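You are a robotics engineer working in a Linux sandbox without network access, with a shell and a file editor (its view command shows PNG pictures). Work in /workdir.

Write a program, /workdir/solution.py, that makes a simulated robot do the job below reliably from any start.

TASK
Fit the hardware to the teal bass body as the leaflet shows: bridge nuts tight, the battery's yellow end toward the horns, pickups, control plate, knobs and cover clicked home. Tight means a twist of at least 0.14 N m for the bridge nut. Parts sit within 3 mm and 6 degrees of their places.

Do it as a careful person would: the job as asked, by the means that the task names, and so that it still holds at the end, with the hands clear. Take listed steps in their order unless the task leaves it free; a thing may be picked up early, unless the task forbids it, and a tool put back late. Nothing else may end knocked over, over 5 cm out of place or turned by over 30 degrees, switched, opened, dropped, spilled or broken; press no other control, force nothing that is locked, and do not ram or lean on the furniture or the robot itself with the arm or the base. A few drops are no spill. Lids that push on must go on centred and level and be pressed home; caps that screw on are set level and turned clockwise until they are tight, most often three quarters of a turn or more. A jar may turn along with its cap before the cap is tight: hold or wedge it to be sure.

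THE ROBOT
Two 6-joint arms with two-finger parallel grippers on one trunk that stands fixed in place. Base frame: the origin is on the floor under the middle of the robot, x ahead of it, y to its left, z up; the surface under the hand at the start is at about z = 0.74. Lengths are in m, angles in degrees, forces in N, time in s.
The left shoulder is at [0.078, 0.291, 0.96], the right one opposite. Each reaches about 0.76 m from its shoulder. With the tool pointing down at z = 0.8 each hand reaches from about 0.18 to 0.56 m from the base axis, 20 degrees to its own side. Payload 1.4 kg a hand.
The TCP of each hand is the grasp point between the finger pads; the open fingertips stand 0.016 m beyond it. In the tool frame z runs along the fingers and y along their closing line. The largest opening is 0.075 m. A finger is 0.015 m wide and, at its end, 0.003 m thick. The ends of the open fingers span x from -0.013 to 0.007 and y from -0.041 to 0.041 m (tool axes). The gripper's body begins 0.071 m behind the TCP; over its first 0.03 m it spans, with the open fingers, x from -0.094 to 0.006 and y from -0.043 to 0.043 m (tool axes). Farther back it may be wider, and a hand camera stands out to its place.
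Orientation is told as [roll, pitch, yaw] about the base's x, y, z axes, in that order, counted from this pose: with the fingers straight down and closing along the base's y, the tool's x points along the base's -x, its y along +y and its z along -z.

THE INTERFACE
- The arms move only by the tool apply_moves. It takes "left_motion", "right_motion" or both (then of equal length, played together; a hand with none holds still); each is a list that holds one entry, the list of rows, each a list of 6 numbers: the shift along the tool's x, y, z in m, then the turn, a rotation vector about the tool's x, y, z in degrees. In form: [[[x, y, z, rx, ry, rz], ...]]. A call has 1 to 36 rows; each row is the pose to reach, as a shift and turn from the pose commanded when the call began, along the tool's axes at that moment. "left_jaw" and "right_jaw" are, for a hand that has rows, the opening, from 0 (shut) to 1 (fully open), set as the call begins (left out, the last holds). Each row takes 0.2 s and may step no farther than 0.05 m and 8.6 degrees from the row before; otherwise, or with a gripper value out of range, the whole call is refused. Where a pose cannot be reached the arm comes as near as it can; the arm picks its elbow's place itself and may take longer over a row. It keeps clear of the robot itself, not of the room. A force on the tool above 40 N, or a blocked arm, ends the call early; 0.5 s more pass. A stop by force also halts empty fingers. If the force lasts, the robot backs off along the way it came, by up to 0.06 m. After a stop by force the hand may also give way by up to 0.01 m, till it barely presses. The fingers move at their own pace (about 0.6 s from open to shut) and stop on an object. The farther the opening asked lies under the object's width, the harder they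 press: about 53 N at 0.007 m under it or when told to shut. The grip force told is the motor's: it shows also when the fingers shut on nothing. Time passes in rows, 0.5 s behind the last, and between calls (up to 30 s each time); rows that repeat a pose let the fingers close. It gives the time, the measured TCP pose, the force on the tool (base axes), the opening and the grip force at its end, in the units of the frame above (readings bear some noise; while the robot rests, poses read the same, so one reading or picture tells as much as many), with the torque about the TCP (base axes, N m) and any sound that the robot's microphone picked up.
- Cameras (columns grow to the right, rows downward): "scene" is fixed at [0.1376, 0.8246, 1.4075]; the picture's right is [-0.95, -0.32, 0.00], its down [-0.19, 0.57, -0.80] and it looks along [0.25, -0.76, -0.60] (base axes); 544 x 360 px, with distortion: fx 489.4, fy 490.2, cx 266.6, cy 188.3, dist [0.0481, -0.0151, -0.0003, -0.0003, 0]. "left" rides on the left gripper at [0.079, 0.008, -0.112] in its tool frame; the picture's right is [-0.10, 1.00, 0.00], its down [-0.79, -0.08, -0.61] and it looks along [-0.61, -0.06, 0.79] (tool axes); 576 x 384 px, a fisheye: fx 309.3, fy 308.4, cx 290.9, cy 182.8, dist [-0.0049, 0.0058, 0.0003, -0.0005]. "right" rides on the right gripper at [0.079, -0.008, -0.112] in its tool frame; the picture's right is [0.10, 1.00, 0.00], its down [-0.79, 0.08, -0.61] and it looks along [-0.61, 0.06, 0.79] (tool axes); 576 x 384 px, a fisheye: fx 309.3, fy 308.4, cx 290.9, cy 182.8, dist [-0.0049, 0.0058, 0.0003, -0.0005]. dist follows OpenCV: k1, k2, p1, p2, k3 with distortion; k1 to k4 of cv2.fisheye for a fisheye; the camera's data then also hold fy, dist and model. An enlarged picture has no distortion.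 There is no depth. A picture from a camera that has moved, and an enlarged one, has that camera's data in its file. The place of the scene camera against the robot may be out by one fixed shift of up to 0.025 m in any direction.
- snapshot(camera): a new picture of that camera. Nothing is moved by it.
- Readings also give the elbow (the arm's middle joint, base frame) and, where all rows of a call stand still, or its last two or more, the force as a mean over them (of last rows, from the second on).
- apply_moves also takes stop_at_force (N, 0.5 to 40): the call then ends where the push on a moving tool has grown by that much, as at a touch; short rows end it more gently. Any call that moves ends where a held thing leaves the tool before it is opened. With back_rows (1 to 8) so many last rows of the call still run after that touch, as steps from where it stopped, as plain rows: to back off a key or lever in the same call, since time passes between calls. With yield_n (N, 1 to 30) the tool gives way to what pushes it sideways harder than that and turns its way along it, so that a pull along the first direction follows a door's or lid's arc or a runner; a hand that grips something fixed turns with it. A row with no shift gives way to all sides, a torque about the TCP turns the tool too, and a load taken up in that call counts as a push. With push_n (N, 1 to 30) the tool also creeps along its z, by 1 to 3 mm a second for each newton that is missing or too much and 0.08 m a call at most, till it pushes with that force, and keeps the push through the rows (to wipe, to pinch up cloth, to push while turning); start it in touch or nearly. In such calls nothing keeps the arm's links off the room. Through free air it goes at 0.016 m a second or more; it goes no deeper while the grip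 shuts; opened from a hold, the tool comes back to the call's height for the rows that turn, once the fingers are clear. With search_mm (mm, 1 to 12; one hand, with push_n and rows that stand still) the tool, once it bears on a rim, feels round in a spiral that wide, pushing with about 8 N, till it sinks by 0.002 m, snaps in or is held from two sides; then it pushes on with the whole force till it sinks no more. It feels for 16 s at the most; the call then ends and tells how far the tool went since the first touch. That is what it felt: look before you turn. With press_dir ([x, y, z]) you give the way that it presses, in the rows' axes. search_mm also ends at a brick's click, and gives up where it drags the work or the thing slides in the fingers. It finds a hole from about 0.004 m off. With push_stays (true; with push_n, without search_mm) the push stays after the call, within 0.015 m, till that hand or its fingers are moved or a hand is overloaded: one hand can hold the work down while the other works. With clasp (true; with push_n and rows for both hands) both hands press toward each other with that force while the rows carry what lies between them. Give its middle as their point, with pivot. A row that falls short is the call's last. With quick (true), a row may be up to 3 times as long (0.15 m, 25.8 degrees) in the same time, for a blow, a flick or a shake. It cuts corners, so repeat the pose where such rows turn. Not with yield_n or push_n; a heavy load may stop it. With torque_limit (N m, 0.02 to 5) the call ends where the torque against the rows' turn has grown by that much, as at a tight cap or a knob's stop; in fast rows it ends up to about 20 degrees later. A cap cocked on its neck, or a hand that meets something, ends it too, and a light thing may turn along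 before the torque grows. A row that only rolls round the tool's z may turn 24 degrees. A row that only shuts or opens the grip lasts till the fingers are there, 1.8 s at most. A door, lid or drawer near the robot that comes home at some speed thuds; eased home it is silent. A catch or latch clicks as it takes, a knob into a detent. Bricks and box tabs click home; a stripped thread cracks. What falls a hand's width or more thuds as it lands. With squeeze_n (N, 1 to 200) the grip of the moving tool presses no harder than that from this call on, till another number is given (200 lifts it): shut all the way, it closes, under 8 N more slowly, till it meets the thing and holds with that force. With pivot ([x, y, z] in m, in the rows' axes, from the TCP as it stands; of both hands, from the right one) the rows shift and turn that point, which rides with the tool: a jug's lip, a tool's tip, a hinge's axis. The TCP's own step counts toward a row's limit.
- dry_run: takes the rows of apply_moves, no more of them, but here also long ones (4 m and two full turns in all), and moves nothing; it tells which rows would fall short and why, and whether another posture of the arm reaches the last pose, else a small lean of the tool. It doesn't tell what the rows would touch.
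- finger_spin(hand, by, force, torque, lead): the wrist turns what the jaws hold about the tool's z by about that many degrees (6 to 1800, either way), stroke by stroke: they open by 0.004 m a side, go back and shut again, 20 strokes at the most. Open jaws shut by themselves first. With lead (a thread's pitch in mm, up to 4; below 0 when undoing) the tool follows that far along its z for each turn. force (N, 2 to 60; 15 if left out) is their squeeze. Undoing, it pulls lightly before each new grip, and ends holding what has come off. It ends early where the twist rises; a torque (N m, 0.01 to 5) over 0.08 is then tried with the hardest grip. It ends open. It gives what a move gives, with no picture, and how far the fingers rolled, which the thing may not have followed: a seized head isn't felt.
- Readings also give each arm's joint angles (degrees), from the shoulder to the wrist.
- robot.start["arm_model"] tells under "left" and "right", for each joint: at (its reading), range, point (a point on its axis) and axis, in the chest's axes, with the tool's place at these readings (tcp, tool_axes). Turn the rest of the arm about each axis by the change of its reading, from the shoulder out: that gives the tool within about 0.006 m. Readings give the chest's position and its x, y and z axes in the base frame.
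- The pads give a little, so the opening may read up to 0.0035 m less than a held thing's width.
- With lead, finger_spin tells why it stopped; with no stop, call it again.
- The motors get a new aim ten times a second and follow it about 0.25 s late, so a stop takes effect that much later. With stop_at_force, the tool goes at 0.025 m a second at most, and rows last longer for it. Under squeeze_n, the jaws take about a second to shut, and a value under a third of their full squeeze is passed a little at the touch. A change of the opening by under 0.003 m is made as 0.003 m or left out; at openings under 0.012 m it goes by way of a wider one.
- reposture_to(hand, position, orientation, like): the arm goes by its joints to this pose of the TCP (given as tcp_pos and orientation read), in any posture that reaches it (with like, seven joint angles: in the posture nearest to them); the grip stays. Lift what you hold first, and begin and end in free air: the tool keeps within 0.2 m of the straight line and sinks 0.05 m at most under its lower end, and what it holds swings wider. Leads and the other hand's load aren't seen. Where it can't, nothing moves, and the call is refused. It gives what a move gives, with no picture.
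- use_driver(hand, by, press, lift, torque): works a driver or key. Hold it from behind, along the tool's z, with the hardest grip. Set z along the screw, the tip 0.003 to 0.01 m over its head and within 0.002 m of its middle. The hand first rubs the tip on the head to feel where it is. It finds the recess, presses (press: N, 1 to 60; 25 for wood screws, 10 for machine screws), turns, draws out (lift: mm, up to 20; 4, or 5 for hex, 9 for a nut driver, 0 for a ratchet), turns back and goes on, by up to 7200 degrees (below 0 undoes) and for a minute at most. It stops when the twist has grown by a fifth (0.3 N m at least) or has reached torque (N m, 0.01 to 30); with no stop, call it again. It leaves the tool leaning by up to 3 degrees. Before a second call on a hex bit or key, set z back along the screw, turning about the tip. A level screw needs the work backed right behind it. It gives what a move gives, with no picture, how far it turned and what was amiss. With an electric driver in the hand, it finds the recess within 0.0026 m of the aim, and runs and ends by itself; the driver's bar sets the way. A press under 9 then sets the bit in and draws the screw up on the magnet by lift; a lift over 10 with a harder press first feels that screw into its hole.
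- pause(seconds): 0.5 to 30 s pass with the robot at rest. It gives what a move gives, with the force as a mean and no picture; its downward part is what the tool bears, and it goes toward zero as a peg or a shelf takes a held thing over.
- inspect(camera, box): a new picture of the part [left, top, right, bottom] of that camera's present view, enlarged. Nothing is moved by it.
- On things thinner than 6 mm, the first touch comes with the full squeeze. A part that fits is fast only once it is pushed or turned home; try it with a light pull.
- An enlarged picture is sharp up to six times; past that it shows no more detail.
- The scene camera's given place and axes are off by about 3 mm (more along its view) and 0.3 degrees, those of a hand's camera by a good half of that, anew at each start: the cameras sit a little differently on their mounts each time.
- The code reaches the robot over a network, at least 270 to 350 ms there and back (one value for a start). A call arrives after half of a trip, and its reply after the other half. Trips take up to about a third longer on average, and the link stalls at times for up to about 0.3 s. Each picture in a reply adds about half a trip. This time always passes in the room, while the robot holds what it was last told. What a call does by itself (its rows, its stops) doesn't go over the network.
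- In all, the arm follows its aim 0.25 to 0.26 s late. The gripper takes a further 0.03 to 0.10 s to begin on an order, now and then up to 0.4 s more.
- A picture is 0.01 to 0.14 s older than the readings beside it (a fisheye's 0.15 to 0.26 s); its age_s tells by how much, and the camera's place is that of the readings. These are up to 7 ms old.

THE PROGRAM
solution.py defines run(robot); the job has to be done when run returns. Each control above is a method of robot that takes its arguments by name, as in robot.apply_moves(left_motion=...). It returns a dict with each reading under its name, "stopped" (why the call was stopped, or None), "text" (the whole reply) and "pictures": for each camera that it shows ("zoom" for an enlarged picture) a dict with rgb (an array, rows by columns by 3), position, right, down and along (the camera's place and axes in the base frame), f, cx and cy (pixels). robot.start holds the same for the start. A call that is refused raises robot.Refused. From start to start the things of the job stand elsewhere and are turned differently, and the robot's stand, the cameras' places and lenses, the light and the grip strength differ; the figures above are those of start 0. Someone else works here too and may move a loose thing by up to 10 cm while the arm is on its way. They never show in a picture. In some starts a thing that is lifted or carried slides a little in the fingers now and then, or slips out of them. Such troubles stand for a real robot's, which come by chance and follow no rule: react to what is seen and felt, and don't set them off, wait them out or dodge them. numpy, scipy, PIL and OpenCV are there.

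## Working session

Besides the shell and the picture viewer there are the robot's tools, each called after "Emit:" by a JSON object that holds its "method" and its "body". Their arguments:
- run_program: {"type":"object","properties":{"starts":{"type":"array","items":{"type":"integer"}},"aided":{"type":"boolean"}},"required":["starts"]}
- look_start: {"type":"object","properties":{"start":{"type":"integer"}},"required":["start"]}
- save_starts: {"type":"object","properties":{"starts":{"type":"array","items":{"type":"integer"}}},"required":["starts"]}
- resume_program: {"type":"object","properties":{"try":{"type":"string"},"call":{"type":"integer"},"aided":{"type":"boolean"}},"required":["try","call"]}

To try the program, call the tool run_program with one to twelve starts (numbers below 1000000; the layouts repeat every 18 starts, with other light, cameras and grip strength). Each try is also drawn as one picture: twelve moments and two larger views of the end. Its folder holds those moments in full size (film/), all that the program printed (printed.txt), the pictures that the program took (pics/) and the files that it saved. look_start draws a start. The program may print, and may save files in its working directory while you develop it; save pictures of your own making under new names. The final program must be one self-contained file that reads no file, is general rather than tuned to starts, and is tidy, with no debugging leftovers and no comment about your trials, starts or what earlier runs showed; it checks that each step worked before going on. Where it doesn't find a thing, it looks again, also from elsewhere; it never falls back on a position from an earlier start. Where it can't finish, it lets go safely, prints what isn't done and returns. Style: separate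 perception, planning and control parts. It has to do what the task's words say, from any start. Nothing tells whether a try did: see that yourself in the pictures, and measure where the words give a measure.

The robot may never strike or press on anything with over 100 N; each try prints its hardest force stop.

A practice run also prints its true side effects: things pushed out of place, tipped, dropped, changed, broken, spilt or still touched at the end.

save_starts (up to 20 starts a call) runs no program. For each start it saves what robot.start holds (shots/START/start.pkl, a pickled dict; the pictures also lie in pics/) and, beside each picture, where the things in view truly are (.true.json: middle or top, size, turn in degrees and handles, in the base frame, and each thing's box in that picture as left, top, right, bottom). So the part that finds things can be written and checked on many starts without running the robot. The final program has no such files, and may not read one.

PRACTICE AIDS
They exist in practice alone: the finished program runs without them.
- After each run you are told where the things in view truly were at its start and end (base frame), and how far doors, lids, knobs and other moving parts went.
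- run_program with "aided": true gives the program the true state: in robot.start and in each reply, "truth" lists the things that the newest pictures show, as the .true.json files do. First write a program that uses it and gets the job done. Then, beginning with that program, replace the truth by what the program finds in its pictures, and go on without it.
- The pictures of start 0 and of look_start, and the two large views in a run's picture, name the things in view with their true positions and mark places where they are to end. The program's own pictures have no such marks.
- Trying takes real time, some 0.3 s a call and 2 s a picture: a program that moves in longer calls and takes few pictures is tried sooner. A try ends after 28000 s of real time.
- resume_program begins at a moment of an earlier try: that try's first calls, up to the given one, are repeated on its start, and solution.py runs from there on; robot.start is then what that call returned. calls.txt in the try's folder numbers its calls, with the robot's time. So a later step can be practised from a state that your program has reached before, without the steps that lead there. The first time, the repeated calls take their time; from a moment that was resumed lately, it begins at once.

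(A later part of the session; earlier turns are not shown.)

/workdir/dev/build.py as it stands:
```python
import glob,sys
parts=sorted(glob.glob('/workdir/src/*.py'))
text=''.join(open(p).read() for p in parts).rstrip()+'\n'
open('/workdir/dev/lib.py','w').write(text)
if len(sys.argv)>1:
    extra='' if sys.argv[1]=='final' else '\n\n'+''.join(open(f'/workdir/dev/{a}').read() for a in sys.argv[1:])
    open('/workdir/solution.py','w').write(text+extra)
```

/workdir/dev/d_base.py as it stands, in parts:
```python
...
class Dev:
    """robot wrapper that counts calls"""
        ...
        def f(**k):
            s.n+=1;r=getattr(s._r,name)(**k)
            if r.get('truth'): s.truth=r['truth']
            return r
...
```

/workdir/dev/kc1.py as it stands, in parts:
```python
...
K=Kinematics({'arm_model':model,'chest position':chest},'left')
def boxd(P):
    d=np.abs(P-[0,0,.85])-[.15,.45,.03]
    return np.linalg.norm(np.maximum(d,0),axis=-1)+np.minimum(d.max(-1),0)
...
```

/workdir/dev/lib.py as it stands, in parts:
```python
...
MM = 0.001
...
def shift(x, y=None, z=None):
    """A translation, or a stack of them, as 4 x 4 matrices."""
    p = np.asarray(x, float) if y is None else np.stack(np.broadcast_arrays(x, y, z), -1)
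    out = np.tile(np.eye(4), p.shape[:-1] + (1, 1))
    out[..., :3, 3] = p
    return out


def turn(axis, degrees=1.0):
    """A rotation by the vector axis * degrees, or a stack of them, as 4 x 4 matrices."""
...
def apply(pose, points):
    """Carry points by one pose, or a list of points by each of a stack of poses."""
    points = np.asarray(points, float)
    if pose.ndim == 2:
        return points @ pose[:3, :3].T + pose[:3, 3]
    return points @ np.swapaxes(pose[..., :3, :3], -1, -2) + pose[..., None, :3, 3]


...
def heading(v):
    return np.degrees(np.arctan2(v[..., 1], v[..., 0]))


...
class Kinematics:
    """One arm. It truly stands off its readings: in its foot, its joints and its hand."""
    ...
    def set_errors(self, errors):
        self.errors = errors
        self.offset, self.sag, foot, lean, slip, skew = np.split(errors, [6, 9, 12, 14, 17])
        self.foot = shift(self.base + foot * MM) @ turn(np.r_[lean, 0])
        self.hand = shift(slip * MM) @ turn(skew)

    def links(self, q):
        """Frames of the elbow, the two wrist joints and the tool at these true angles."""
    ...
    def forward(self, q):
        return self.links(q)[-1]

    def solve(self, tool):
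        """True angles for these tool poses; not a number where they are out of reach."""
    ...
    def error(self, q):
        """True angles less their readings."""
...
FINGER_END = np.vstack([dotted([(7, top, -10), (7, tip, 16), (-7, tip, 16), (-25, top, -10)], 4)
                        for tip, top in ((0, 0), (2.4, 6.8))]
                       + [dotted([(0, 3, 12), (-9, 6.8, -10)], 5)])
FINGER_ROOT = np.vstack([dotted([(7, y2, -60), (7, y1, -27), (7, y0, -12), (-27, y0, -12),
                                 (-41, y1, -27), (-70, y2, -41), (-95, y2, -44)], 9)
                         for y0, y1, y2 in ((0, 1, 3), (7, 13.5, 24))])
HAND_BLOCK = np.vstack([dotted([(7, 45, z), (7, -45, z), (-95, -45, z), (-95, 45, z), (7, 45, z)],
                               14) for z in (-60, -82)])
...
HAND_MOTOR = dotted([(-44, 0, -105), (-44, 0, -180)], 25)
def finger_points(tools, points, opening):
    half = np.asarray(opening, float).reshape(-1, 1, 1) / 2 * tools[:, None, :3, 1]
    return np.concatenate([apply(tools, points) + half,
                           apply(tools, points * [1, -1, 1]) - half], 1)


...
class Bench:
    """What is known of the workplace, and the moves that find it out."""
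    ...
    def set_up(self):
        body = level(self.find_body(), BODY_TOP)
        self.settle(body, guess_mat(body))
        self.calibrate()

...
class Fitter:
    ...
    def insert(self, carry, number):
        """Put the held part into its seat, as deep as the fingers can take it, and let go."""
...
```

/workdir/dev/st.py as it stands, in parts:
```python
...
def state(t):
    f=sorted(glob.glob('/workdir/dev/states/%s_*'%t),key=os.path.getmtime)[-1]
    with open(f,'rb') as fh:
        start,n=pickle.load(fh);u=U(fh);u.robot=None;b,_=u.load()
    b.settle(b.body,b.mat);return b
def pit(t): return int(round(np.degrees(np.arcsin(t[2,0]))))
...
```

View /tmp/a.png

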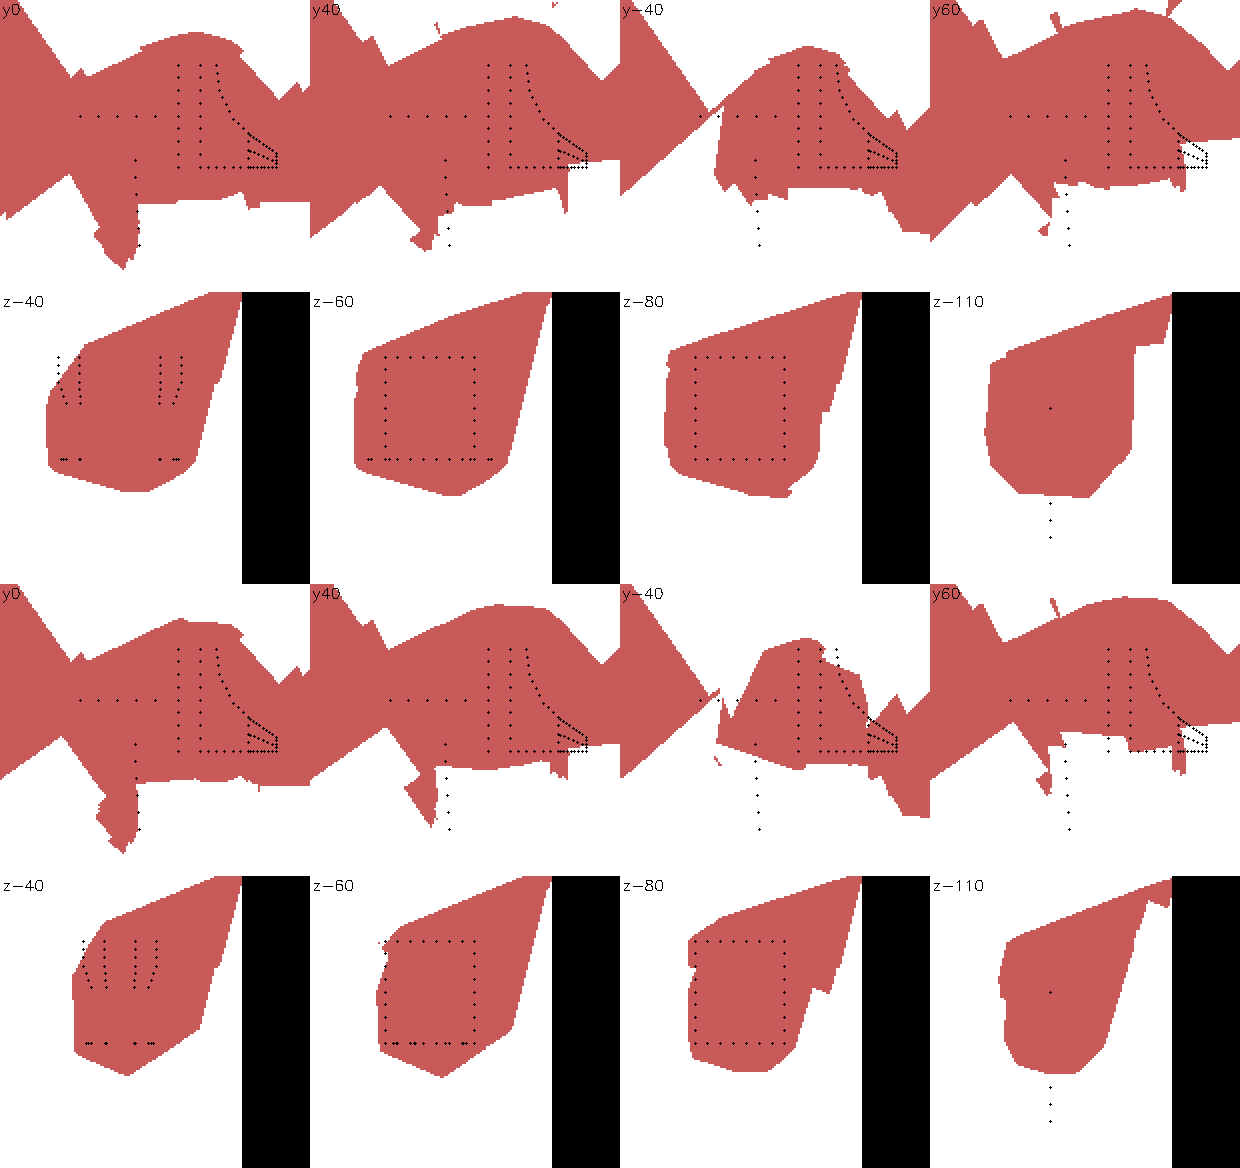

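```bash
cd /workdir/dev && cat > kc3.py <<'EOF'
from kc1 import *
def boxpts(x0,x1,y0,y1,z0,z1,n=9):
    a=np.linspace(0,1,n);P=[]
    for i in (0,1):
        for j in (0,1):
            P+=[np.c_[a,0*a+i,0*a+j],np.c_[0*a+i,a,0*a+j],np.c_[0*a+i,0*a+j,a]]
    return (np.vstack(P)*[x1-x0,y1-y0,z1-z0]+[x0,y0,z0])*MM
Ts=np.array([c[0] for c in C]+[f[0] for f in free]);ops=np.array([c[1] for c in C]+[f[1] for f in free]);con=np.arange(len(Ts))<len(C)
deg=np.array([c[3] for c in C]+[0]*len(free))
pa=K.links(K.solve(Ts))[2]
def dists(p):
    m,xa,xb,yb,z0,z1,fxa,fxb,fy,fz0,fz1,rm,r5=p
    return np.array([boxd(apply(Ts,boxpts(xa,xb,-yb,yb,z0,z1))).min(1)*1e3-m,
      boxd(finger_points(Ts,boxpts(fxa,fxb,0,fy,fz0,fz1),ops)).min(1)*1e3-m,
      boxd(apply(Ts,HAND_MOTOR)).min(1)*1e3-rm,
      boxd(apply(pa,np.array([(-0.065, 0, 0), (-0.03, 0, 0), (0, 0, -0.035)]))).min(1)*1e3-r5])
def res(p):
    d=dists(p).min(0);return np.where(con,d,np.minimum(d,0))
p0=np.array([10,-95,7,43,-100,-60,-95,7,26,-80,-45,40,40.])
r=least_squares(lambda p:np.r_[res(p),.02*(p-p0)],p0,loss='soft_l1',f_scale=1.5)
print(r.x.round(1));e=res(r.x);w=dists(r.x).argmin(0)
for k in range(4): print(k,np.sort(e[con&(w==k)]).round().astype(int))
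print('free',np.sort(e[~con])[:10])
for i in np.flatnonzero(con&(np.abs(e)>5)): print(e[i].round(),w[i],ops[i],deg[i],Ts[i,:3,3].round(3),pit(Ts[i]),int(heading(Ts[i,:3,0])),K.solve(Ts[i]).round())
EOF
python3 kc3.py
```

```text
205 89
[  23.2  -66.7   78.4    0.  -145.5 -145.5  -85.3    3.3   15.4  -78.   -49.5   30.3   25.4]
0 [-12 -11 -10 -10 -10 -10 -10 -10  -9  -8  -8  -7  -6  -6  -5  -5  -4  -3  -3  -3  -2  -1  -1  -1  -1  -1  -1  -1   0   0   0   0   1   1   2   2   3   3   3   3   4   4   4   5   5   5   6
   8   9   9   9  10  10  10  13  16  20]
1 [-18 -18 -15 -14 -14 -13 -11 -11 -10 -10 -10  -7  -7  -6  -6  -5  -5  -4  -4  -4  -4  -4  -4  -3  -3  -3  -3  -3  -3  -3  -2  -2  -2  -2  -2  -2  -2  -2  -2  -2  -2  -2  -2  -2  -2  -2  -2
  -1  -1  -1  -1  -1  -1  -1  -1  -1   0   0   0   0   0   0   0   0   0   0   0   0   0   0   0   0   0   0   0   0   0   1   1   1   1   1   1   1   1   1   1   1   1   1   1   1   1   1
   1   1   1   1   1   2   2   2   2   2   2   2   2   2   2   2   2   3   3   3   3   3   3   3   3   4   4   4   4   4   4   4   4   4   5   5   6   6   6   6   7   7   9   9  10  12  13
  13  16  16  17  18  22  23]
2 []
3 []
free [-12.03  -5.33  -2.1   -2.09  -1.43  -1.12  -1.08  -0.95  -0.92  -0.77]
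-6.0 1 0.075 0.0 [ 0.21 -0.    0.79] -20 78 [ 55.  35. 107.  40.  62. -50.]
-13.0 1 0.075 0.0 [ 0.23 -0.01  0.8 ] -27 69 [ 57.  22. 124.  16.  69. -50.]
-15.0 1 0.075 0.0 [0.23 0.18 0.78] -19 47 [  34.   18.  135.   44.   74. -103.]
12.0 1 0.075 0.0 [0.18 0.17 0.79] 17 -156 [ 31.  28. 129.  47.  86.  51.]
16.0 1 0.075 0.0 [ 0.2  -0.08  0.8 ] -42 63 [ 55.  54.  76.  67.  41. -81.]
-18.0 1 0.075 0.0 [ 0.22 -0.04  0.8 ] -42 27 [ 52.  27. 122.  20.  47. -90.]
-11.0 1 0.075 0.0 [0.2  0.03 0.79] -44 34 [  47.   33.  113.   53.   49. -109.]
-7.0 0 0.075 0.0 [ 0.29 -0.06  0.76] -20 131 [ 67.  49.  90.  31. 120.  20.]
6.0 1 0.075 0.0 [0.18 0.12 0.77] 18 150 [ 38.  33. 126.  36.  70.   9.]
13.0 0 0.075 0.0 [0.27 0.04 0.78] -23 -131 [ 55.  30. 114.  40. 112. 104.]
6.0 1 0.075 0.0 [ 0.21 -0.13  0.79] -46 105 [ 57.  40. 110.  -5.  44. -17.]
-7.0 1 0.075 0.0 [0.26 0.08 0.8 ] -29 65 [ 45.   4. 154. -10.  73. -59.]
20.0 0 0.075 0.0 [0.25 0.16 0.8 ] -28 -140 [ 45.  31. 116.  60. 118.  98.]
-10.0 1 0.075 0.0 [0.23 0.03 0.79] -54 51 [ 39.  20. 145.  -8.  39. -71.]
18.0 1 0.075 0.0 [0.2  0.14 0.8 ] 17 -126 [ 28.  31. 123.  54.  78.  74.]
-10.0 0 0.075 0.0 [ 0.31 -0.07  0.77] -43 138 [ 67.  39. 111.  -3. 125.  23.]
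8.0 0 0.075 0.0 [ 0.28 -0.05  0.76] -18 163 [ 54.  37. 112.   8.  89.  35.]
-10.0 0 0.075 0.0 [0.29 0.   0.77] -38 120 [ 64.  28. 134. -18. 121.   4.]
-8.0 0 0.075 0.0 [ 0.3  -0.14  0.78] -51 134 [ 72.  46. 101.  -6. 132.  22.]
22.0 1 0.075 0.0 [ 0.18 -0.02  0.88] 1 -142 [ 61.  15. 112.  51.  90.  99.]
-5.0 0 0.075 0.0 [0.31 0.01 0.77] -34 146 [ 58.  29. 126.  -1. 116.  22.]
16.0 1 0.075 0.0 [0.18 0.08 0.88] 13 -134 [ 43.  -8. 139.  41.  76.  90.]
-6.0 1 0.075 0.0 [0.22 0.11 0.79] -12 82 [ 47.  17. 131.  32.  74. -52.]
-10.0 0 0.075 0.0 [0.26 0.14 0.77] -17 112 [ 53.  12. 151.  -6. 109. -14.]
-6.0 0 0.075 0.0 [0.3  0.19 0.76] -28 137 [ 37.  13. 157. -19. 107.  -5.]
10.0 0 0.075 0.0 [0.29 0.14 0.76] -15 -159 [ 33.  20. 138.  10.  99.  51.]
6.0 0 0.075 0.0 [ 0.31 -0.09  0.78] -27 -142 [ 63.  44.  93.  33. 118.  94.]
13.0 1 0.075 0.0 [0.17 0.07 0.77] 31 -152 [ 44.  50. 105.  58.  70.  59.]
-18.0 1 0.075 0.0 [ 0.21 -0.05  0.79] -24 54 [ 60.  42.  91.  53.  62. -71.]
-6.0 0 0.075 0.0 [0.32 0.17 0.76] -44 -179 [ 28.  18. 165. -48.  97.  20.]
5.0 0 0.075 0.0 [0.3  0.01 0.76] -22 176 [ 56.  44.  96.  41. 117.  57.]
-8.0 0 0.075 0.0 [ 0.26 -0.08  0.8 ] -43 116 [ 67.  27. 128. -17. 104.   3.]
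10.0 1 0.075 0.0 [0.17 0.02 0.79] 19 176 [ 54.  36. 109.  47.  75.  48.]
17.0 1 0.075 0.0 [0.19 0.11 0.8 ] 19 156 [ 38.  28. 124.  41.  67.  15.]
-7.0 1 0.075 0.0 [ 0.25 -0.05  0.78] -10 24 [ 64.  49.  81.  63.  81. -94.]
7.0 1 0.075 0.0 [ 0.19 -0.07  0.78] 25 150 [61. 64. 61. 74. 73. 29.]
-9.0 0 0.075 0.0 [0.3  0.09 0.77] -44 138 [ 49.  19. 156. -38. 107.   5.]
16.0 0 0.0245 0.0 [ 0.27 -0.04  0.77] -25 -142 [ 62.  57.  71.  71. 111. 106.]
13.0 1 0.0245 0.0 [0.17 0.13 0.79] 26 169 [ 40.  32. 122.  48.  77.  28.]
7.0 1 0.0245 0.0 [ 0.21 -0.01  0.77] 22 88 [ 70.  58.  75.  68.  97. -20.]
-12.0 0 0.0245 0.0 [0.32 0.07 0.8 ] -51 -177 [ 51.  16. 150. -29. 121.  37.]
23.0 1 0.0245 0.0 [0.17 0.03 0.79] 33 -172 [49. 48. 98. 62. 69. 49.]
9.0 0 0.0245 0.0 [ 0.29 -0.    0.77] -16 175 [ 46.  29. 127.  -1.  83.  40.]
9.0 0 0.0245 0.0 [0.29 0.16 0.77] -24 -132 [ 36.  13. 149.   1. 112.  77.]
-14.0 1 0.0245 0.0 [ 0.21 -0.05  0.8 ] -51 43 [ 56.  24. 144. -32.  53. -51.]
5.0 1 0.0245 0.0 [0.23 0.15 0.76] -46 60 [ 18.  16. 165. -18.  43. -86.]
-10.0 1 0.0245 0.0 [0.21 0.06 0.79] -14 52 [ 55.  31. 113.  49.  72. -77.]
-10.0 1 0.0245 0.0 [ 0.22 -0.01  0.8 ] -49 58 [ 56.  18. 157. -47.  66. -40.]
9.0 1 0.0245 0.0 [0.25 0.16 0.76] 25 50 [ 57.  39. 120.  46. 107. -65.]
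5.0 0 0.0245 0.0 [ 0.31 -0.09  0.79] -28 -171 [ 64.  63.  55.  70. 121.  78.]
-11.0 1 0.0245 0.0 [ 0.21 -0.02  0.79] -41 61 [ 57.  19. 139. -10.  61. -50.]
10.0 0 0.0245 0.0 [0.22 0.08 0.76] -8 136 [ 42.  24. 133.  14.  69.  -2.]
9.0 0 0.0245 0.0 [0.27 0.18 0.77] -14 -130 [ 27.   8. 152.   5. 100.  74.]
-10.0 0 0.0245 0.0 [ 0.28 -0.06  0.79] -49 128 [ 65.  29. 133. -28. 110.  10.]
6.0 1 0.0245 0.0 [0.23 0.15 0.76] -11 73 [ 45.  13. 149.  10.  82. -61.]
-10.0 0 0.0245 0.0 [0.31 0.08 0.8 ] -53 165 [ 47.  16. 159. -47. 106.  19.]
6.0 1 0.0245 0.0 [0.18 0.19 0.76] -50 108 [  1.  29. 149.  29.  38. -99.]
-14.0 1 0.0245 0.0 [ 0.22 -0.01  0.79] -23 54 [ 60.  25. 120.  25.  70. -64.]
-10.0 0 0.0245 0.0 [ 0.32 -0.04  0.8 ] -46 162 [ 67.  48.  89.  41. 143.  62.]
9.0 1 0.0245 0.0 [0.26 0.06 0.77] 24 65 [ 67.  42. 108.  44. 111. -46.]
10.0 0 0.0245 0.0 [ 0.29 -0.06  0.76] -10 -143 [ 55.  35. 115.  11. 100.  89.]
-11.0 0 0.0245 0.0 [0.3  0.08 0.76] -48 153 [ 58.  26. 150. -34. 125.  25.]
```

```bash
cd /workdir/dev && cat > kc4.py <<'EOF'
from kc1 import *
import sys
Ts=np.array([c[0] for c in C]+[f[0] for f in free]);ops=np.array([c[1] for c in C]+[f[1] for f in free]);con=np.arange(len(Ts))<len(C)
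el,wr,pa,_=K.links(K.solve(Ts))
rng=np.random.default_rng(int(sys.argv[1]))
# each sphere: type (0 tool, mirrored in y; 1 finger; 2 palm; 3 wrist), x,y,z,r
def sd(t,p):
    P=p[None,:3]*MM
    if t==0: Q=apply(Ts,np.vstack([P,P*[1,-1,1]]))
    elif t==1: Q=finger_points(Ts,P,ops)
    else: Q=apply(pa if t==2 else wr,P)
    return boxd(Q).min(1)*1e3-p[3]
def res(x,types):
    d=np.min([sd(t,p) for t,p in zip(types,x.reshape(-1,4))],0);return np.where(con,d,np.minimum(d,0))
def cost(x,types): return np.log1p((res(x,types)/1.5)**2).sum()
def fit(x,types):
    return least_squares(lambda v:np.r_[res(v,types),.01*(v-x)],x,loss='cauchy',f_scale=2.5,max_nfev=25).x
types=[1,1,0,0];x=np.array([-70,10,-60,30,-5,10,-60,25,-44,0,-130,45,85,0,-135,20.]);x=fit(x,types);best=cost(x,types)
t0=time.time()
while time.time()-t0<200:
    t=int(rng.choice(4,p=[.45,.4,.1,.05]));p=np.r_[rng.uniform(-90,30),rng.uniform(0,30),rng.uniform(-170,-20) if t<2 else rng.uniform(-50,80),0]
    p[3]=np.percentile(sd(t,p),3)
    ty,xx=list(types),x.reshape(-1,4)
    if len(ty)>5 and rng.random()<.6:
        k=rng.integers(len(ty));ty.pop(k);xx=np.delete(xx,k,0)
    ty=ty+[t];xx=fit(np.r_[xx.ravel(),p],ty);c=cost(xx,ty)
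    if c+9*len(ty)<best+9*len(types): types,x,best=ty,xx,c
print(best,np.percentile(np.abs(res(x,types)[con]),[50,75,90,97]))
w=np.argmin([sd(t,p) for t,p in zip(types,x.reshape(-1,4))],0)
for k,(t,p) in enumerate(zip(types,x.reshape(-1,4))): print(t,p.round(1),(w[con]==k).sum())
EOF
export OMP_NUM_THREADS=1; python3 kc4.py 1 > /tmp/k1 & python3 kc4.py 2 > /tmp/k2; wait; cat /tmp/k1 /tmp/k2
```

```text
205 89
173.61822272970562 [0.94 2.51 5.06 8.16]
1 [ 26.    3.7 -10.7   7.5] 10
1 [-100.3   35.6 -104.3   -5.3] 10
0 [  98.4   -2.3 -140.4   10.1] 46
1 [-33.    2.3 -26.7  30. ] 9
1 [  66.6  -12.  -200.6  -18.9] 8
0 [  81.7 -247.4 -109.1  -28.8] 5
0 [-88.4  53.1 -92.5   3.9] 11
1 [-94.8  27.2 -62.8  12.1] 42
1 [ -3.1   7.3 -43.9  31.9] 37
1 [ -3.   11.1 -65.8  29.9] 25
0 [ -77.     0.  -124.2   25.8] 2
205 89
179.29820921039868 [1.02 2.69 4.85 8.14]
1 [ -2.7   1.6 -36.8  34.9] 34
0 [-88.5  53.3 -92.6   3.8] 10
1 [ -1.2  12.8 -60.2  28.6] 40
0 [  97.9    2.2 -140.8    9.3] 29
1 [-94.3  27.1 -63.5  12.6] 45
1 [  47.8   -3.6 -166.2   -9.2] 2
1 [-43.6  25.1  -8.8   0.2] 8
1 [ 237.2   68.4 -174.4  -21.4] 16
1 [-100.6   42.7 -112.7  -11.5] 12
1 [  78.1  -23.2 -206.6  -21.3] 9
```

```bash
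cd /workdir/dev && cat > kc5.py <<'EOF'
from kc1 import *
Ts0=np.array([c[0] for c in C]+[f[0] for f in free]);ops=np.array([c[1] for c in C]+[f[1] for f in free]);con=np.arange(len(Ts0))<len(C)
q0=K.solve(Ts0)
def boxpts(x0,x1,y0,y1,z0,z1,n=7):
    a=np.linspace(0,1,n);P=[]
    for i in (0,1):
        for j in (0,1):
            P+=[np.c_[a,0*a+i,0*a+j],np.c_[0*a+i,a,0*a+j],np.c_[0*a+i,0*a+j,a]]
    return (np.vstack(P)*[x1-x0,y1-y0,z1-z0]+[x0,y0,z0])*MM
def dists(p):
    Ts=K.forward(q0+p[:6]);m,xa,xb,yb,z0,z1,fxa,fxb,fy,fz0,fz1,rm,cx,cz,cr,mf=p[6:]
    return np.array([boxd(apply(Ts,boxpts(xa,xb,-yb,yb,z0,z1))).min(1)*1e3-m,
      boxd(finger_points(Ts,boxpts(fxa,fxb,0,fy,fz0,fz1),ops)).min(1)*1e3-m,
      boxd(apply(Ts,HAND_MOTOR)).min(1)*1e3-rm,
      boxd(apply(Ts,np.array([[cx,0,cz]])*MM)).min(1)*1e3-cr,
      boxd(finger_points(Ts,np.vstack([FINGER_END,FINGER_ROOT]),ops)).min(1)*1e3-mf])
def res(p):
    d=dists(p).min(0);return np.where(con,d,np.minimum(d,0))
rng=np.random.default_rng(0);best=None
for it in range(8):
    p0=np.array([0,0,0,0,0,0,10,-95,7,43,-100,-60,-95,7,26,-80,-45,40,95,-135,14,10.]);p0[6:]+=rng.normal(0,4,16)
    r=least_squares(lambda p:np.r_[res(p),.02*(p-p0)],p0,loss='cauchy',f_scale=3,max_nfev=40)
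    e=res(r.x);print(round(r.cost),r.x.round(1),np.percentile(np.abs(e[con]),[50,75,90,97]))
    if best is None or r.cost<best.cost: best=r
e=res(best.x);w=dists(best.x).argmin(0)
for k in range(5): print(k,np.sort(e[con&(w==k)]).round().astype(int))
EOF
export OMP_NUM_THREADS=1; time python3 kc5.py
```

```text
205 89
349 [   0.7   -3.4   -0.2    6.7   -1.8   -1.7    0.5  -89.7    5.4   41.7  -91.4  -56.5  -93.2    5.8   24.   -81.9  -45.3   34.5   84.9 -121.8   18.6   -0.8] [1.5  2.4  3.67 5.86]
342 [   0.7   -3.4   -0.2    6.6   -1.7   -1.6   -3.3  -91.1    7.1   45.1  -93.3  -52.7  -96.8    8.1   28.9  -74.3  -51.2   36.3   85.1 -121.9   18.5   -0.7] [1.45 2.31 3.6  5.19]
349 [   0.6   -2.9   -0.5    7.1   -2.3   -1.5    0.4  -89.8    4.7   41.2  -96.1  -59.   -93.2    4.9   24.3  -75.9  -46.2   34.7   84.3 -122.1   18.5   -1.2] [1.52 2.36 3.73 5.71]
338 [   0.7   -3.    -0.5    7.1   -2.1   -1.5   -0.9  -90.4    6.4   42.9  -89.2  -58.3  -94.7    6.1   26.6  -71.7  -53.1   36.4   84.9 -122.    18.1   -1.3] [1.44 2.33 3.63 5.25]
353 [   0.4   -3.3   -0.8    7.2   -2.1   -1.7    0.4  -90.     6.2   44.9  -88.6  -69.3  -93.7    6.5   25.9  -82.5  -42.7   34.7   86.  -121.3   20.1    0.9] [1.55 2.37 3.78 5.53]
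347 [   0.5   -3.2   -0.7    7.2   -1.8   -1.6    2.9  -90.1    4.9   40.6  -92.7  -56.9  -93.     4.4   24.4  -74.4  -48.9   35.9   85.9 -122.    19.4    0.6] [1.53 2.33 3.76 5.67]
343 [   0.7   -3.3   -0.3    6.5   -2.1   -1.5   -0.4  -89.7    5.2   42.5  -94.3  -55.7  -94.4    5.8   26.4  -71.6  -51.1   36.3   84.9 -121.9   18.6   -0.8] [1.45 2.36 3.58 6.18]
340 [   0.7   -3.1   -0.5    6.9   -2.1   -1.5   -0.5  -90.2    6.4   42.9  -88.9  -59.   -94.5    5.8   26.2  -71.6  -51.9   36.4   85.1 -122.1   18.2   -1. ] [1.46 2.32 3.55 5.92]
0 [-3 -2 -2 -1 -1 -1 -1 -1 -1 -1 -1  0  0  0  0  0  0  0  1  1  1  1  2  2  3  3  4  5  6]
1 [-5 -3 -3 -3 -2 -2 -2 -2 -2 -1 -1 -1 -1 -1 -1 -1 -1 -1 -1 -1 -1  0  0  0  0  0  0  0  0  0  0  0  0  1  1  1  1  1  1  1  2  2  2  2  2  2  2  2  2  2  2  3  3  4]
2 [ 3 14]
3 [-5 -5 -5 -4 -3 -3 -3 -2 -2 -2 -2 -1 -1 -1 -1 -1 -1 -1 -1 -1 -1 -1  0  0  0  0  0  0  0  0  0  0  0  1  1  1  1  1  1  1  2  2  2  2  2  2  2  2  4  4  4  4  5  5  6  9]
4 [-4 -3 -3 -3 -3 -3 -2 -2 -2 -2 -2 -2 -2 -2 -2 -2 -1 -1 -1 -1 -1 -1 -1 -1 -1 -1 -1 -1 -1 -1 -1  0  0  0  0  0  1  1  1  1  1  1  1  2  2  2  2  2  2  2  2  2  2  2  2  2  2  3  3  3  4  4  6
  6]
real	1m5.275s
user	1m5.163s
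sys	0m0.076s
```

```bash
cd /workdir/dev && cat > /tmp/e1.py <<'EOF'
import sys;sys.path.insert(0,'/workdir/dev')
from st import *
for t in ('128.8','117.5','127.8','107.5','121.9','116.5'):
    b=state(t)
    for h,a in b.arms.items(): print(t,h,a.kinematics.errors[:9].round(1),a.kinematics.error(np.array([50,30,120,40,90,0.])).round(1),a.kinematics.errors[9:].round(1))
EOF
python3 /tmp/e1.py; cat > d_x7b.py <<'EOF'
def run(robot):
    b=Bench(Dev(robot));b.set_up()
    for h,a in b.arms.items(): print(h,a.kinematics.errors.round(2).tolist(),a.kinematics.error(np.array([50,30,120,40,90,0.])).round(1))
EOF
cd .. && python3 dev/build.py d_base.py d_x7b.py
```

```text
128.8 left [-0.9  1.3 -0.3  0.7 -1.7 -1.8  0.1  1.2  1.1] [-0.9  1.3  0.   0.7 -1.7 -1.8] [ 3.6 -5.2  0.1  0.1 -1.3 -1.3  0.8 -0.3 -0.1 -0.2 -0. ]
128.8 right [-0.3 -0.7 -0.4 -4.1 -1.9  4.2  0.5  0.7  1. ] [-0.3 -0.4 -0.2 -4.1 -1.9  4.2] [-14.   -9.2  -0.8  -0.3  -0.3  -0.8  -0.5  -1.2  -0.2  -0.1   0. ]
117.5 left [-0.1 -0.2  0.5  1.5 -0.4 -5.1  0.3  0.4  0.8] [-0.1  0.1  0.6  1.5 -0.4 -5.1] [ 7.2 -4.  -0.2  0.1 -0.4 -0.1  0.4 -0.6 -0.1 -0.2  0. ]
117.5 right [-0.   0.7 -0.  -0.1  1.1  3.7  0.2  1.1  1.4] [-0.   0.8  0.3 -0.2  1.1  3.7] [-1.8 -2.1  0.4 -0.1 -1.1 -1.5  1.2 -0.7 -0.2 -0.1 -0. ]
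127.8 left [-0.  -0.4 -0.1 -1.7 -1.3 -2.1  0.5  0.8  1. ] [-0.  -0.   0.2 -1.8 -1.3 -2.1] [-4.   1.7 -0.2  0.2 -0.4 -1.   0.6 -0.2 -0.1 -0.1 -0. ]
127.8 right [-0.4  0.8  0.3 -1.6 -0.5  2.3  0.3  0.8  1.4] [-0.4  1.   0.5 -1.6 -0.5  2.3] [-3.4 -0.4  0.9 -0.2 -1.4 -1.1 -0.3 -1.4 -0.  -0.2  0. ]
107.5 left [ 0.8  0.  -0.2 -1.3  1.5  2.   0.3  0.2  0.8] [ 0.8  0.3 -0.1 -1.3  1.5  2. ] [-4.8  5.3  0.7  0.1 -0.3  0.5 -0.1 -0.6 -0.1 -0.2 -0. ]
107.5 right [ 0.1  0.3 -0.1  2.9  0.6 -1.  -0.   0.2  1.1] [ 0.1  0.3  0.   2.8  0.6 -1. ] [ 7.9  4.1 -2.6 -0.5 -0.5 -1.3  0.2 -0.  -0.6 -0.  -0. ]
121.9 left [ 0.4 -0.   0.5 -2.7 -0.1 -0.6  0.2  0.2  1.5] [ 0.4  0.1  0.6 -2.8 -0.1 -0.6] [-7.5  3.3  1.9  0.2 -0.6 -0.7  1.1 -0.3 -0.1 -0.2 -0. ]
121.9 right [-0.6  0.3  0.7  1.4 -0.3 -0.9  0.2 -0.3  0.8] [-0.6  0.4  0.6  1.4 -0.3 -0.9] [ 5.3  4.4 -0.2 -0.1 -0.8 -2.   1.4 -0.6 -0.1 -0.1 -0.1]
116.5 left [ 0.1  0.2 -0.4  1.8  0.5 -1.7  0.1  0.4  0.5] [ 0.1  0.3 -0.2  1.8  0.5 -1.7] [ 4.9 -2.6 -1.8  0.3 -0.3 -0.3  0.6 -1.6 -0.3 -0.2 -0. ]
116.5 right [ 0.  -0.5  0.1 -0.8 -1.   2.3  0.2  0.6  0.8] [ 0.  -0.3  0.3 -0.8 -1.   2.3] [-1.3 -6.2  1.2 -0.6 -0.1 -0.6 -0.1  0.2  0.  -0.2  0. ]
```

Emit:
{"method": "run_program", "body": {"starts": [7], "aided": true}}

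```text
start 7: the program ran to its end; ended at 126 s after 50 calls; force stops 0; side effects: none; picture: runs/040_start7/film.png
truly, at the start (base frame, m): bass body middle [0.343, -0.024, 0.782], turned -90.0 degrees; bass bridge middle [0.389, 0.278, 0.757], turned -6.0 degrees; string saddle middle [0.168, 0.158, 0.747], turned 90.0 degrees; string saddle middle [0.535, 0.273, 0.762], turned -147.0 degrees; string saddle middle [0.224, 0.387, 0.748], turned 48.0 degrees; string saddle middle [0.443, 0.245, 0.762], turned -90.0 degrees; bass battery middle [0.495, -0.303, 0.765], turned 43.0 degrees; wide pickup middle [0.263, -0.29, 0.768], turned -90.0 degrees; slim pickup middle [0.291, -0.366, 0.762], turned -24.0 degrees; bridge nut middle [0.444, 0.375, 0.751], turned -172.0 degrees; bridge nut middle [0.492, 0.301, 0.759], turned 168.0 degrees; control plate middle [0.36, -0.33, 0.77], turned -90.0 degrees; dome knob middle [0.548, -0.281, 0.761], turned 51.0 degrees; dome knob middle [0.561, -0.372, 0.761], turned 74.0 degrees; dome knob middle [0.402, -0.4, 0.761], turned -123.0 degrees; battery cover middle [0.502, -0.417, 0.758], turned 123.0 degrees
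truly, at the end (base frame, m): bass body middle [0.343, -0.024, 0.782], turned -90.0 degrees; bass bridge middle [0.389, 0.278, 0.757], turned -6.0 degrees; string saddle middle [0.535, 0.273, 0.762], turned -147.0 degrees; string saddle middle [0.224, 0.387, 0.748], turned 48.0 degrees; string saddle middle [0.443, 0.245, 0.762], turned -90.0 degrees; bass battery middle [0.495, -0.303, 0.765], turned 43.0 degrees; wide pickup middle [0.263, -0.29, 0.768], turned -90.0 degrees; slim pickup middle [0.291, -0.366, 0.762], turned -24.0 degrees; bridge nut middle [0.444, 0.375, 0.751], turned -172.0 degrees; bridge nut middle [0.492, 0.301, 0.759], turned 168.0 degrees; control plate middle [0.36, -0.33, 0.77], turned -90.0 degrees; dome knob middle [0.548, -0.281, 0.761], turned 51.0 degrees; dome knob middle [0.561, -0.372, 0.761], turned 74.0 degrees; dome knob middle [0.402, -0.4, 0.761], turned -123.0 degrees; battery cover middle [0.502, -0.417, 0.758], turned 123.0 degrees; bass board middle [0.453, -0.025, 0.746], turned -90.0 degrees
left [0.13, 0.41, 0.45, 1.35, -0.5, -4.89, 0.14, 0.31, 0.67, 6.32, -2.22, 0.46, 0.23, -0.77, -0.57, -0.0, -0.75, 0.04, -0.04, 0.03] [ 0.1  0.5  0.5  1.3 -0.5 -4.9]
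right [0.13, 0.81, 0.08, 0.15, 0.99, 3.55, 0.16, 0.35, 1.65, -0.75, -2.57, -1.11, -0.02, -1.18, -1.13, 0.31, -0.26, -0.12, 0.01, 0.01] [0.1 0.9 0.2 0.1 1.  3.5]
```

```bash
cd /workdir/dev && cat > kc6.py <<'EOF'
from kc1 import *
Ts0=np.array([c[0] for c in C]+[f[0] for f in free]);ops=np.array([c[1] for c in C]+[f[1] for f in free]);con=np.arange(len(Ts0))<len(C)
q0=K.solve(Ts0)
K2=Kinematics({'arm_model':model,'chest position':chest},'left')
K2.set_errors(np.array([0.13, 0.41, 0.45, 1.35, -0.5, -4.89, 0.14, 0.31, 0.67, 6.32, -2.22, 0.46, 0.23, -0.77, -0.57, -0.0, -0.75, 0.04, -0.04, 0.03]))
def bd(P,b):
    lo=np.array([-.15,-.45,b[1]*MM]);hi=np.array([b[0]*MM,.45,b[2]*MM]);d=np.maximum(lo-P,P-hi)
    return np.linalg.norm(np.maximum(d,0),axis=-1)+np.minimum(d.max(-1),0)
for name,Ts in (('read',Ts0),('true',K2.forward(q0+K2.error(q0)))):
    sets=[apply(Ts,HAND_BLOCK),finger_points(Ts,np.vstack([FINGER_END,FINGER_ROOT]),ops),apply(Ts,HAND_MOTOR)]
    def dists(p):
        return np.array([bd(s,p[:3]).min(1)*1e3-m for s,m in zip(sets+[apply(Ts,np.array([[p[7],0,p[8]]])*MM)],p[3:7])])
    def res(p):
        d=dists(p).min(0);return np.where(con,d,np.minimum(d,0))
    for zb in (820,780):
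        p0=np.array([150,zb,880,10,10,40,20,85,-122.])
        r=least_squares(lambda p:np.r_[res(p),.02*(p-p0)],p0,loss='cauchy',f_scale=3,max_nfev=60)
        e=res(r.x);print(name,round(r.cost),r.x.round(1),np.percentile(np.abs(e[con]),[50,75,90,97]))
    w=dists(r.x).argmin(0)
    for k in range(4): print(k,np.sort(e[con&(w==k)]).round().astype(int))
EOF
export OMP_NUM_THREADS=1; time python3 kc6.py
```

```text
205 89
read 480 [ 150.   796.1  846.     8.8   14.5   40.    24.8   92.5 -119.2] [1.39 3.34 5.69 9.38]
read 480 [ 150.5  795.8  846.3    8.3   14.    40.    24.4   92.4 -119.2] [1.37 3.35 5.66 9.28]
0 [-5 -3 -2 -2 -2 -1 -1 -1 -1 -1 -1 -1  0  0  0  0  0  0  1  1  1  1  1  1  2  2  3  4  4  5  7]
1 [-6 -5 -5 -5 -5 -4 -4 -4 -4 -4 -4 -4 -4 -4 -3 -3 -3 -3 -3 -2 -2 -2 -2 -2 -2 -2 -2 -1 -1 -1 -1 -1 -1 -1 -1 -1 -1 -1 -1 -1 -1 -1 -1  0  0  0  0  0  0  0  0  0  0  0  0  0  0  0  0  0  0  0  0
  0  0  0  0  0  0  0  0  0  0  1  1  1  1  1  1  1  1  1  1  1  1  1  1  1  1  1  1  1  2  2  2  2  2  2  2  2  2  2  2  2  2  2  3  3  4  5  6  6  6  6  8 11 13 17]
2 []
3 [-6 -6 -6 -5 -4 -3 -2 -2 -2 -2 -2 -2 -2 -1 -1 -1 -1 -1 -1 -1 -1 -1 -1 -1 -1 -1  0  0  0  0  0  1  1  1  1  1  2  2  2  2  3  3  3  4  4  5  7  8  8  8  9  9  9 10 10 11]
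true 571 [ 183.3  777.3  864.4  -21.8  -16.6   14.3    1.8   83.1 -119.1] [2.2  3.67 5.67 7.93]
true 753 [ 219.   773.1  895.5  -52.9  -49.6  -11.3  -28.3   76.6 -118. ] [ 2.39  4.66  8.29 10.82]
0 [-6 -6 -6 -6 -5 -5 -4 -4 -2 -2 -2 -1 -1 -1  1  1  1  1  2  2  3  3  5  7  8  8  9  9  9 12 15 16]
1 [-10  -9  -8  -7  -6  -6  -6  -6  -5  -5  -5  -5  -4  -4  -4  -4  -4  -3  -3  -3  -3  -3  -3  -3  -3  -3  -3  -2  -2  -2  -2  -2  -2  -2  -2  -1  -1  -1  -1  -1  -1  -1  -1  -1  -1   0   0
   0   0   0   0   0   0   0   0   0   0   1   1   1   1   1   1   1   1   1   1   1   1   2   2   2   2   2   2   2   2   2   2   3   3   3   3   3   4   4   4   4   4   4   5   5   5   6
   6   6   6   7   8   8   9  10  11  11  11  13]
2 [-9 -5 -1 -1  0  2  2  3  6  9 10]
3 [-5 -4 -4 -4 -3 -3 -3 -3 -3 -3 -2 -2 -2 -2 -1 -1 -1 -1 -1 -1 -1 -1 -1  0  0  0  0  0  0  0  0  0  1  1  1  1  1  1  1  1  2  2  2  2  2  2  2  3  3  3  4  4  5  5  9 10]
real	0m8.390s
user	0m8.284s
sys	0m0.096s
```

```bash
cd /workdir/dev && cat > kc7.py <<'EOF'
from kc1 import *
Ts=np.array([c[0] for c in C]+[f[0] for f in free]);ops=np.array([c[1] for c in C]+[f[1] for f in free]);con=np.arange(len(Ts))<len(C)
rng=np.random.default_rng(int(sys.argv[1]))
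def bd(P,b):
    lo=np.array([-.15,-.45,b[1]*MM]);hi=np.array([b[0]*MM,.45,b[2]*MM]);d=np.maximum(lo-P,P-hi)
    return np.linalg.norm(np.maximum(d,0),axis=-1)+np.minimum(d.max(-1),0)
def boxpts(x0,x1,y0,y1,z0,z1,n=7):
    a=np.linspace(0,1,n);P=[]
    for i in (0,1):
        for j in (0,1):
            P+=[np.c_[a,0*a+i,0*a+j],np.c_[0*a+i,a,0*a+j],np.c_[0*a+i,0*a+j,a]]
    return (np.vstack(P)*[x1-x0,y1-y0,z1-z0]+[x0,y0,z0])*MM
F=finger_points(Ts,np.vstack([FINGER_END,FINGER_ROOT]),ops);Mo=apply(Ts,HAND_MOTOR)
def dists(p):
    b=np.r_[150,p[:2]];m,xa,xb,yb,z0,z1,fxa,fxb,fy,fz0,fz1,rm,cx,cz,ch,mf=p[2:]
    return np.array([bd(apply(Ts,boxpts(xa,xb,-yb,yb,z0,z1)),b).min(1)*1e3-m,
      bd(finger_points(Ts,boxpts(fxa,fxb,0,fy,fz0,fz1),ops),b).min(1)*1e3-m,
      bd(Mo,b).min(1)*1e3-rm,
      bd(apply(Ts@shift(cx*MM,0,cz*MM)@turn(Y,-37.6)@turn(Z,-5.7),boxpts(-ch,ch,-ch,ch,-ch,ch,3)),b).min(1)*1e3-m,
      bd(F,b).min(1)*1e3-mf])
def res(p):
    d=dists(p).min(0);return np.where(con,d,np.minimum(d,0))
best=None
for it in range(8):
    p0=np.array([800,860,10,-95,7,43,-100,-60,-95,7,26,-80,-45,40,88,-122,10,10.]);p0+=rng.normal(0,4,18);p0[:2]+=rng.normal(0,10,2)
    r=least_squares(lambda p:np.r_[res(p),.02*(p-p0)],p0,loss='cauchy',f_scale=3,max_nfev=40)
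    e=res(r.x);print(round(r.cost),r.x.round(0),np.percentile(np.abs(e[con]),[50,75,90,97]))
    if best is None or r.cost<best.cost: best=r
e=res(best.x);w=dists(best.x).argmin(0)
for k in range(5): print(k,np.sort(e[con&(w==k)]).round().astype(int))
for i in np.flatnonzero((np.abs(e)>4)): print(e[i].round(),w[i],ops[i],con[i],(Ts[i,:3,3]*1e3).round(),'pitch',pit(Ts[i]),'yaw',int(heading(Ts[i,:3,0])),K.solve(Ts[i]).round())
EOF
export OMP_NUM_THREADS=1; python3 kc7.py 1 >/tmp/k1 & python3 kc7.py 2 | head -8; wait; cat /tmp/k1
```

```text
205 89
275 [ 788.  850.   20.  -85.  -62.   37.  -81.  -64.  -89.    2.   20.  -67.  -51.   37.   97. -121.    0.   11.] [0.73 1.73 3.49 8.47]
279 [ 788.  850.   19.  -88.  -25.   36.  -77.  -64.  -89.    3.   21.  -68.  -51.   45.   97. -121.    1.   11.] [0.83 1.72 3.51 8.39]
438 [ 799.  844.  -22.   11.  -40.  177.  894. -190.  226.   49.  116. -127.  -90.   54.   75. -140.   43.   15.] [0.89 2.74 4.88 8.  ]
288 [ 787.  851.   18.  -85.   -8.   33.  -99.  -73.  -90.    3.   22.  -66.  -53.   42.   97. -122.    1.   11.] [0.89 1.85 3.4  8.23]
289 [ 788.  851.   18.  -84.   -8.   32.  -99.  -62.  -90.    3.   22.  -66.  -53.   37.   97. -122.    1.   11.] [0.91 1.93 3.44 8.31]
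300 [ 788.  850.   19.  -91.   -1.   22.  -93.  -69.  -89.    2.   21.  -67.  -52.   32.   97. -121.    1.   11.] [0.9  1.98 3.51 8.43]
292 [ 788.  851.   19.  -85.    3.   31. -100.  -49.  -90.    3.   22.  -66.  -53.   37.   97. -122.    1.   11.] [0.9  1.95 3.43 8.32]
205 89
289 [ 788.  851.   18.  -84.   -7.   32.  -99.  -60.  -90.    3.   22.  -66.  -53.   39.   97. -122.    1.   11.] [0.91 1.93 3.44 8.3 ]
439 [ 796.  846.   -3.  -91.   -4.   35. -101.  -62. -100.    7.   41.  -84.  -45.   42.   93. -118.   21.   14.] [1.39 3.1  4.97 8.04]
279 [ 788.  850.   19.  -88.  -21.   36.  -77.  -63.  -90.    3.   21.  -68.  -51.   38.   97. -121.    1.   11.] [0.82 1.74 3.49 8.35]
275 [ 787.  851.   19.  -85.  -65.   38.  -82.  -64.  -90.    3.   21.  -67.  -52.   43.   97. -122.    1.   11.] [0.72 1.67 3.38 8.29]
282 [ 788.  851.   18.  -89.   -1.   36.  -75.  -62.  -90.    3.   21.  -68.  -51.   39.   97. -122.    1.   11.] [0.88 1.82 3.42 8.32]
280 [ 788.  850.   19.  -88.   -7.   37.  -75.  -69.  -89.    3.   21.  -68.  -51.   43.   97. -121.    1.   11.] [0.81 1.76 3.42 8.37]
289 [ 788.  851.   18.  -84.   -6.   32.  -99.  -57.  -90.    3.   22.  -66.  -53.   41.   97. -122.    1.   11.] [0.9  1.93 3.44 8.31]
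391 [ 800.  845.  -17. -107.   15.   70. -107.  -54. -104.    6.   58.  -79.  -33.   36.  114. -168.   51.   15.] [1.27 2.93 4.47 6.31]
0 [-1 -1 -1  0  0  0  0  0  0  0  0  1  1  5]
1 [-2 -1 -1 -1 -1 -1 -1 -1 -1 -1 -1 -1 -1 -1 -1 -1 -1 -1 -1 -1 -1 -1 -1 -1 -1  0  0  0  0  0  0  0  0  0  0  0  0  0  0  0  0  0  0  0  0  0  0  0  0  0  0  0  0  0  0  0  0  0  0  0  0  0  0
  1  1  1  1  1  1  1  1  1  1  1  1  1  1  1  1  1  1  1  1  1  1  2  4]
2 []
3 [-3 -3 -3 -3 -2 -2 -2 -2 -2 -2 -1 -1 -1 -1 -1 -1 -1 -1 -1 -1 -1 -1  0  0  0  0  0  0  0  0  0  0  0  1  1  2  2  2  2  2  3  3  3  3  3  4  8  8  8  8  9  9 10 11 11 11]
4 [-6 -5 -4 -3 -3 -3 -3 -2 -2 -1 -1 -1 -1 -1 -1 -1 -1 -1 -1 -1  0  0  0  0  0  0  0  0  0  1  1  1  1  1  1  1  2  2  2  2  2  2  3  3  3  3  4  4]
8.0 3 0.075 True [ 277. -118.  783.] pitch -12 yaw -133 [ 64.  40.  99.  26. 108. 106.]
11.0 3 0.075 True [273.  40. 782.] pitch -23 yaw -131 [ 55.  30. 114.  40. 112. 104.]
11.0 3 0.075 True [252. 162. 796.] pitch -28 yaw -140 [ 45.  31. 116.  60. 118.  98.]
8.0 3 0.075 True [299.  45. 769.] pitch -47 yaw -139 [ 62.  39. 110.  41. 136. 105.]
8.0 3 0.075 True [306. -89. 776.] pitch -27 yaw -142 [ 63.  44.  93.  33. 118.  94.]
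-5.0 4 0.075 True [ 221. -102.  765.] pitch -40 yaw 16 [  58.   50.   86.   48.   50. -104.]
-6.0 4 0.075 True [251. -46. 783.] pitch -10 yaw 24 [ 64.  49.  81.  63.  81. -94.]
4.0 3 0.075 True [311.  98. 783.] pitch -26 yaw -148 [ 41.  14. 144.  -4. 108.  65.]
10.0 3 0.0245 True [271. -43. 768.] pitch -25 yaw -142 [ 62.  57.  71.  71. 111. 106.]
5.0 0 0.0245 True [ 292. -107.  780.] pitch 17 yaw 27 [ 72.  43. 103.  14. 109. -87.]
11.0 3 0.0245 True [293. 160. 766.] pitch -24 yaw -132 [ 36.  13. 149.   1. 112.  77.]
9.0 3 0.0245 True [305.  26. 793.] pitch -33 yaw -122 [ 60.  23. 131.   9. 130. 102.]
9.0 3 0.0245 True [274. 178. 772.] pitch -14 yaw -130 [ 27.   8. 152.   5. 100.  74.]
8.0 3 0.0245 True [293. -59. 761.] pitch -10 yaw -143 [ 55.  35. 115.  11. 100.  89.]
```

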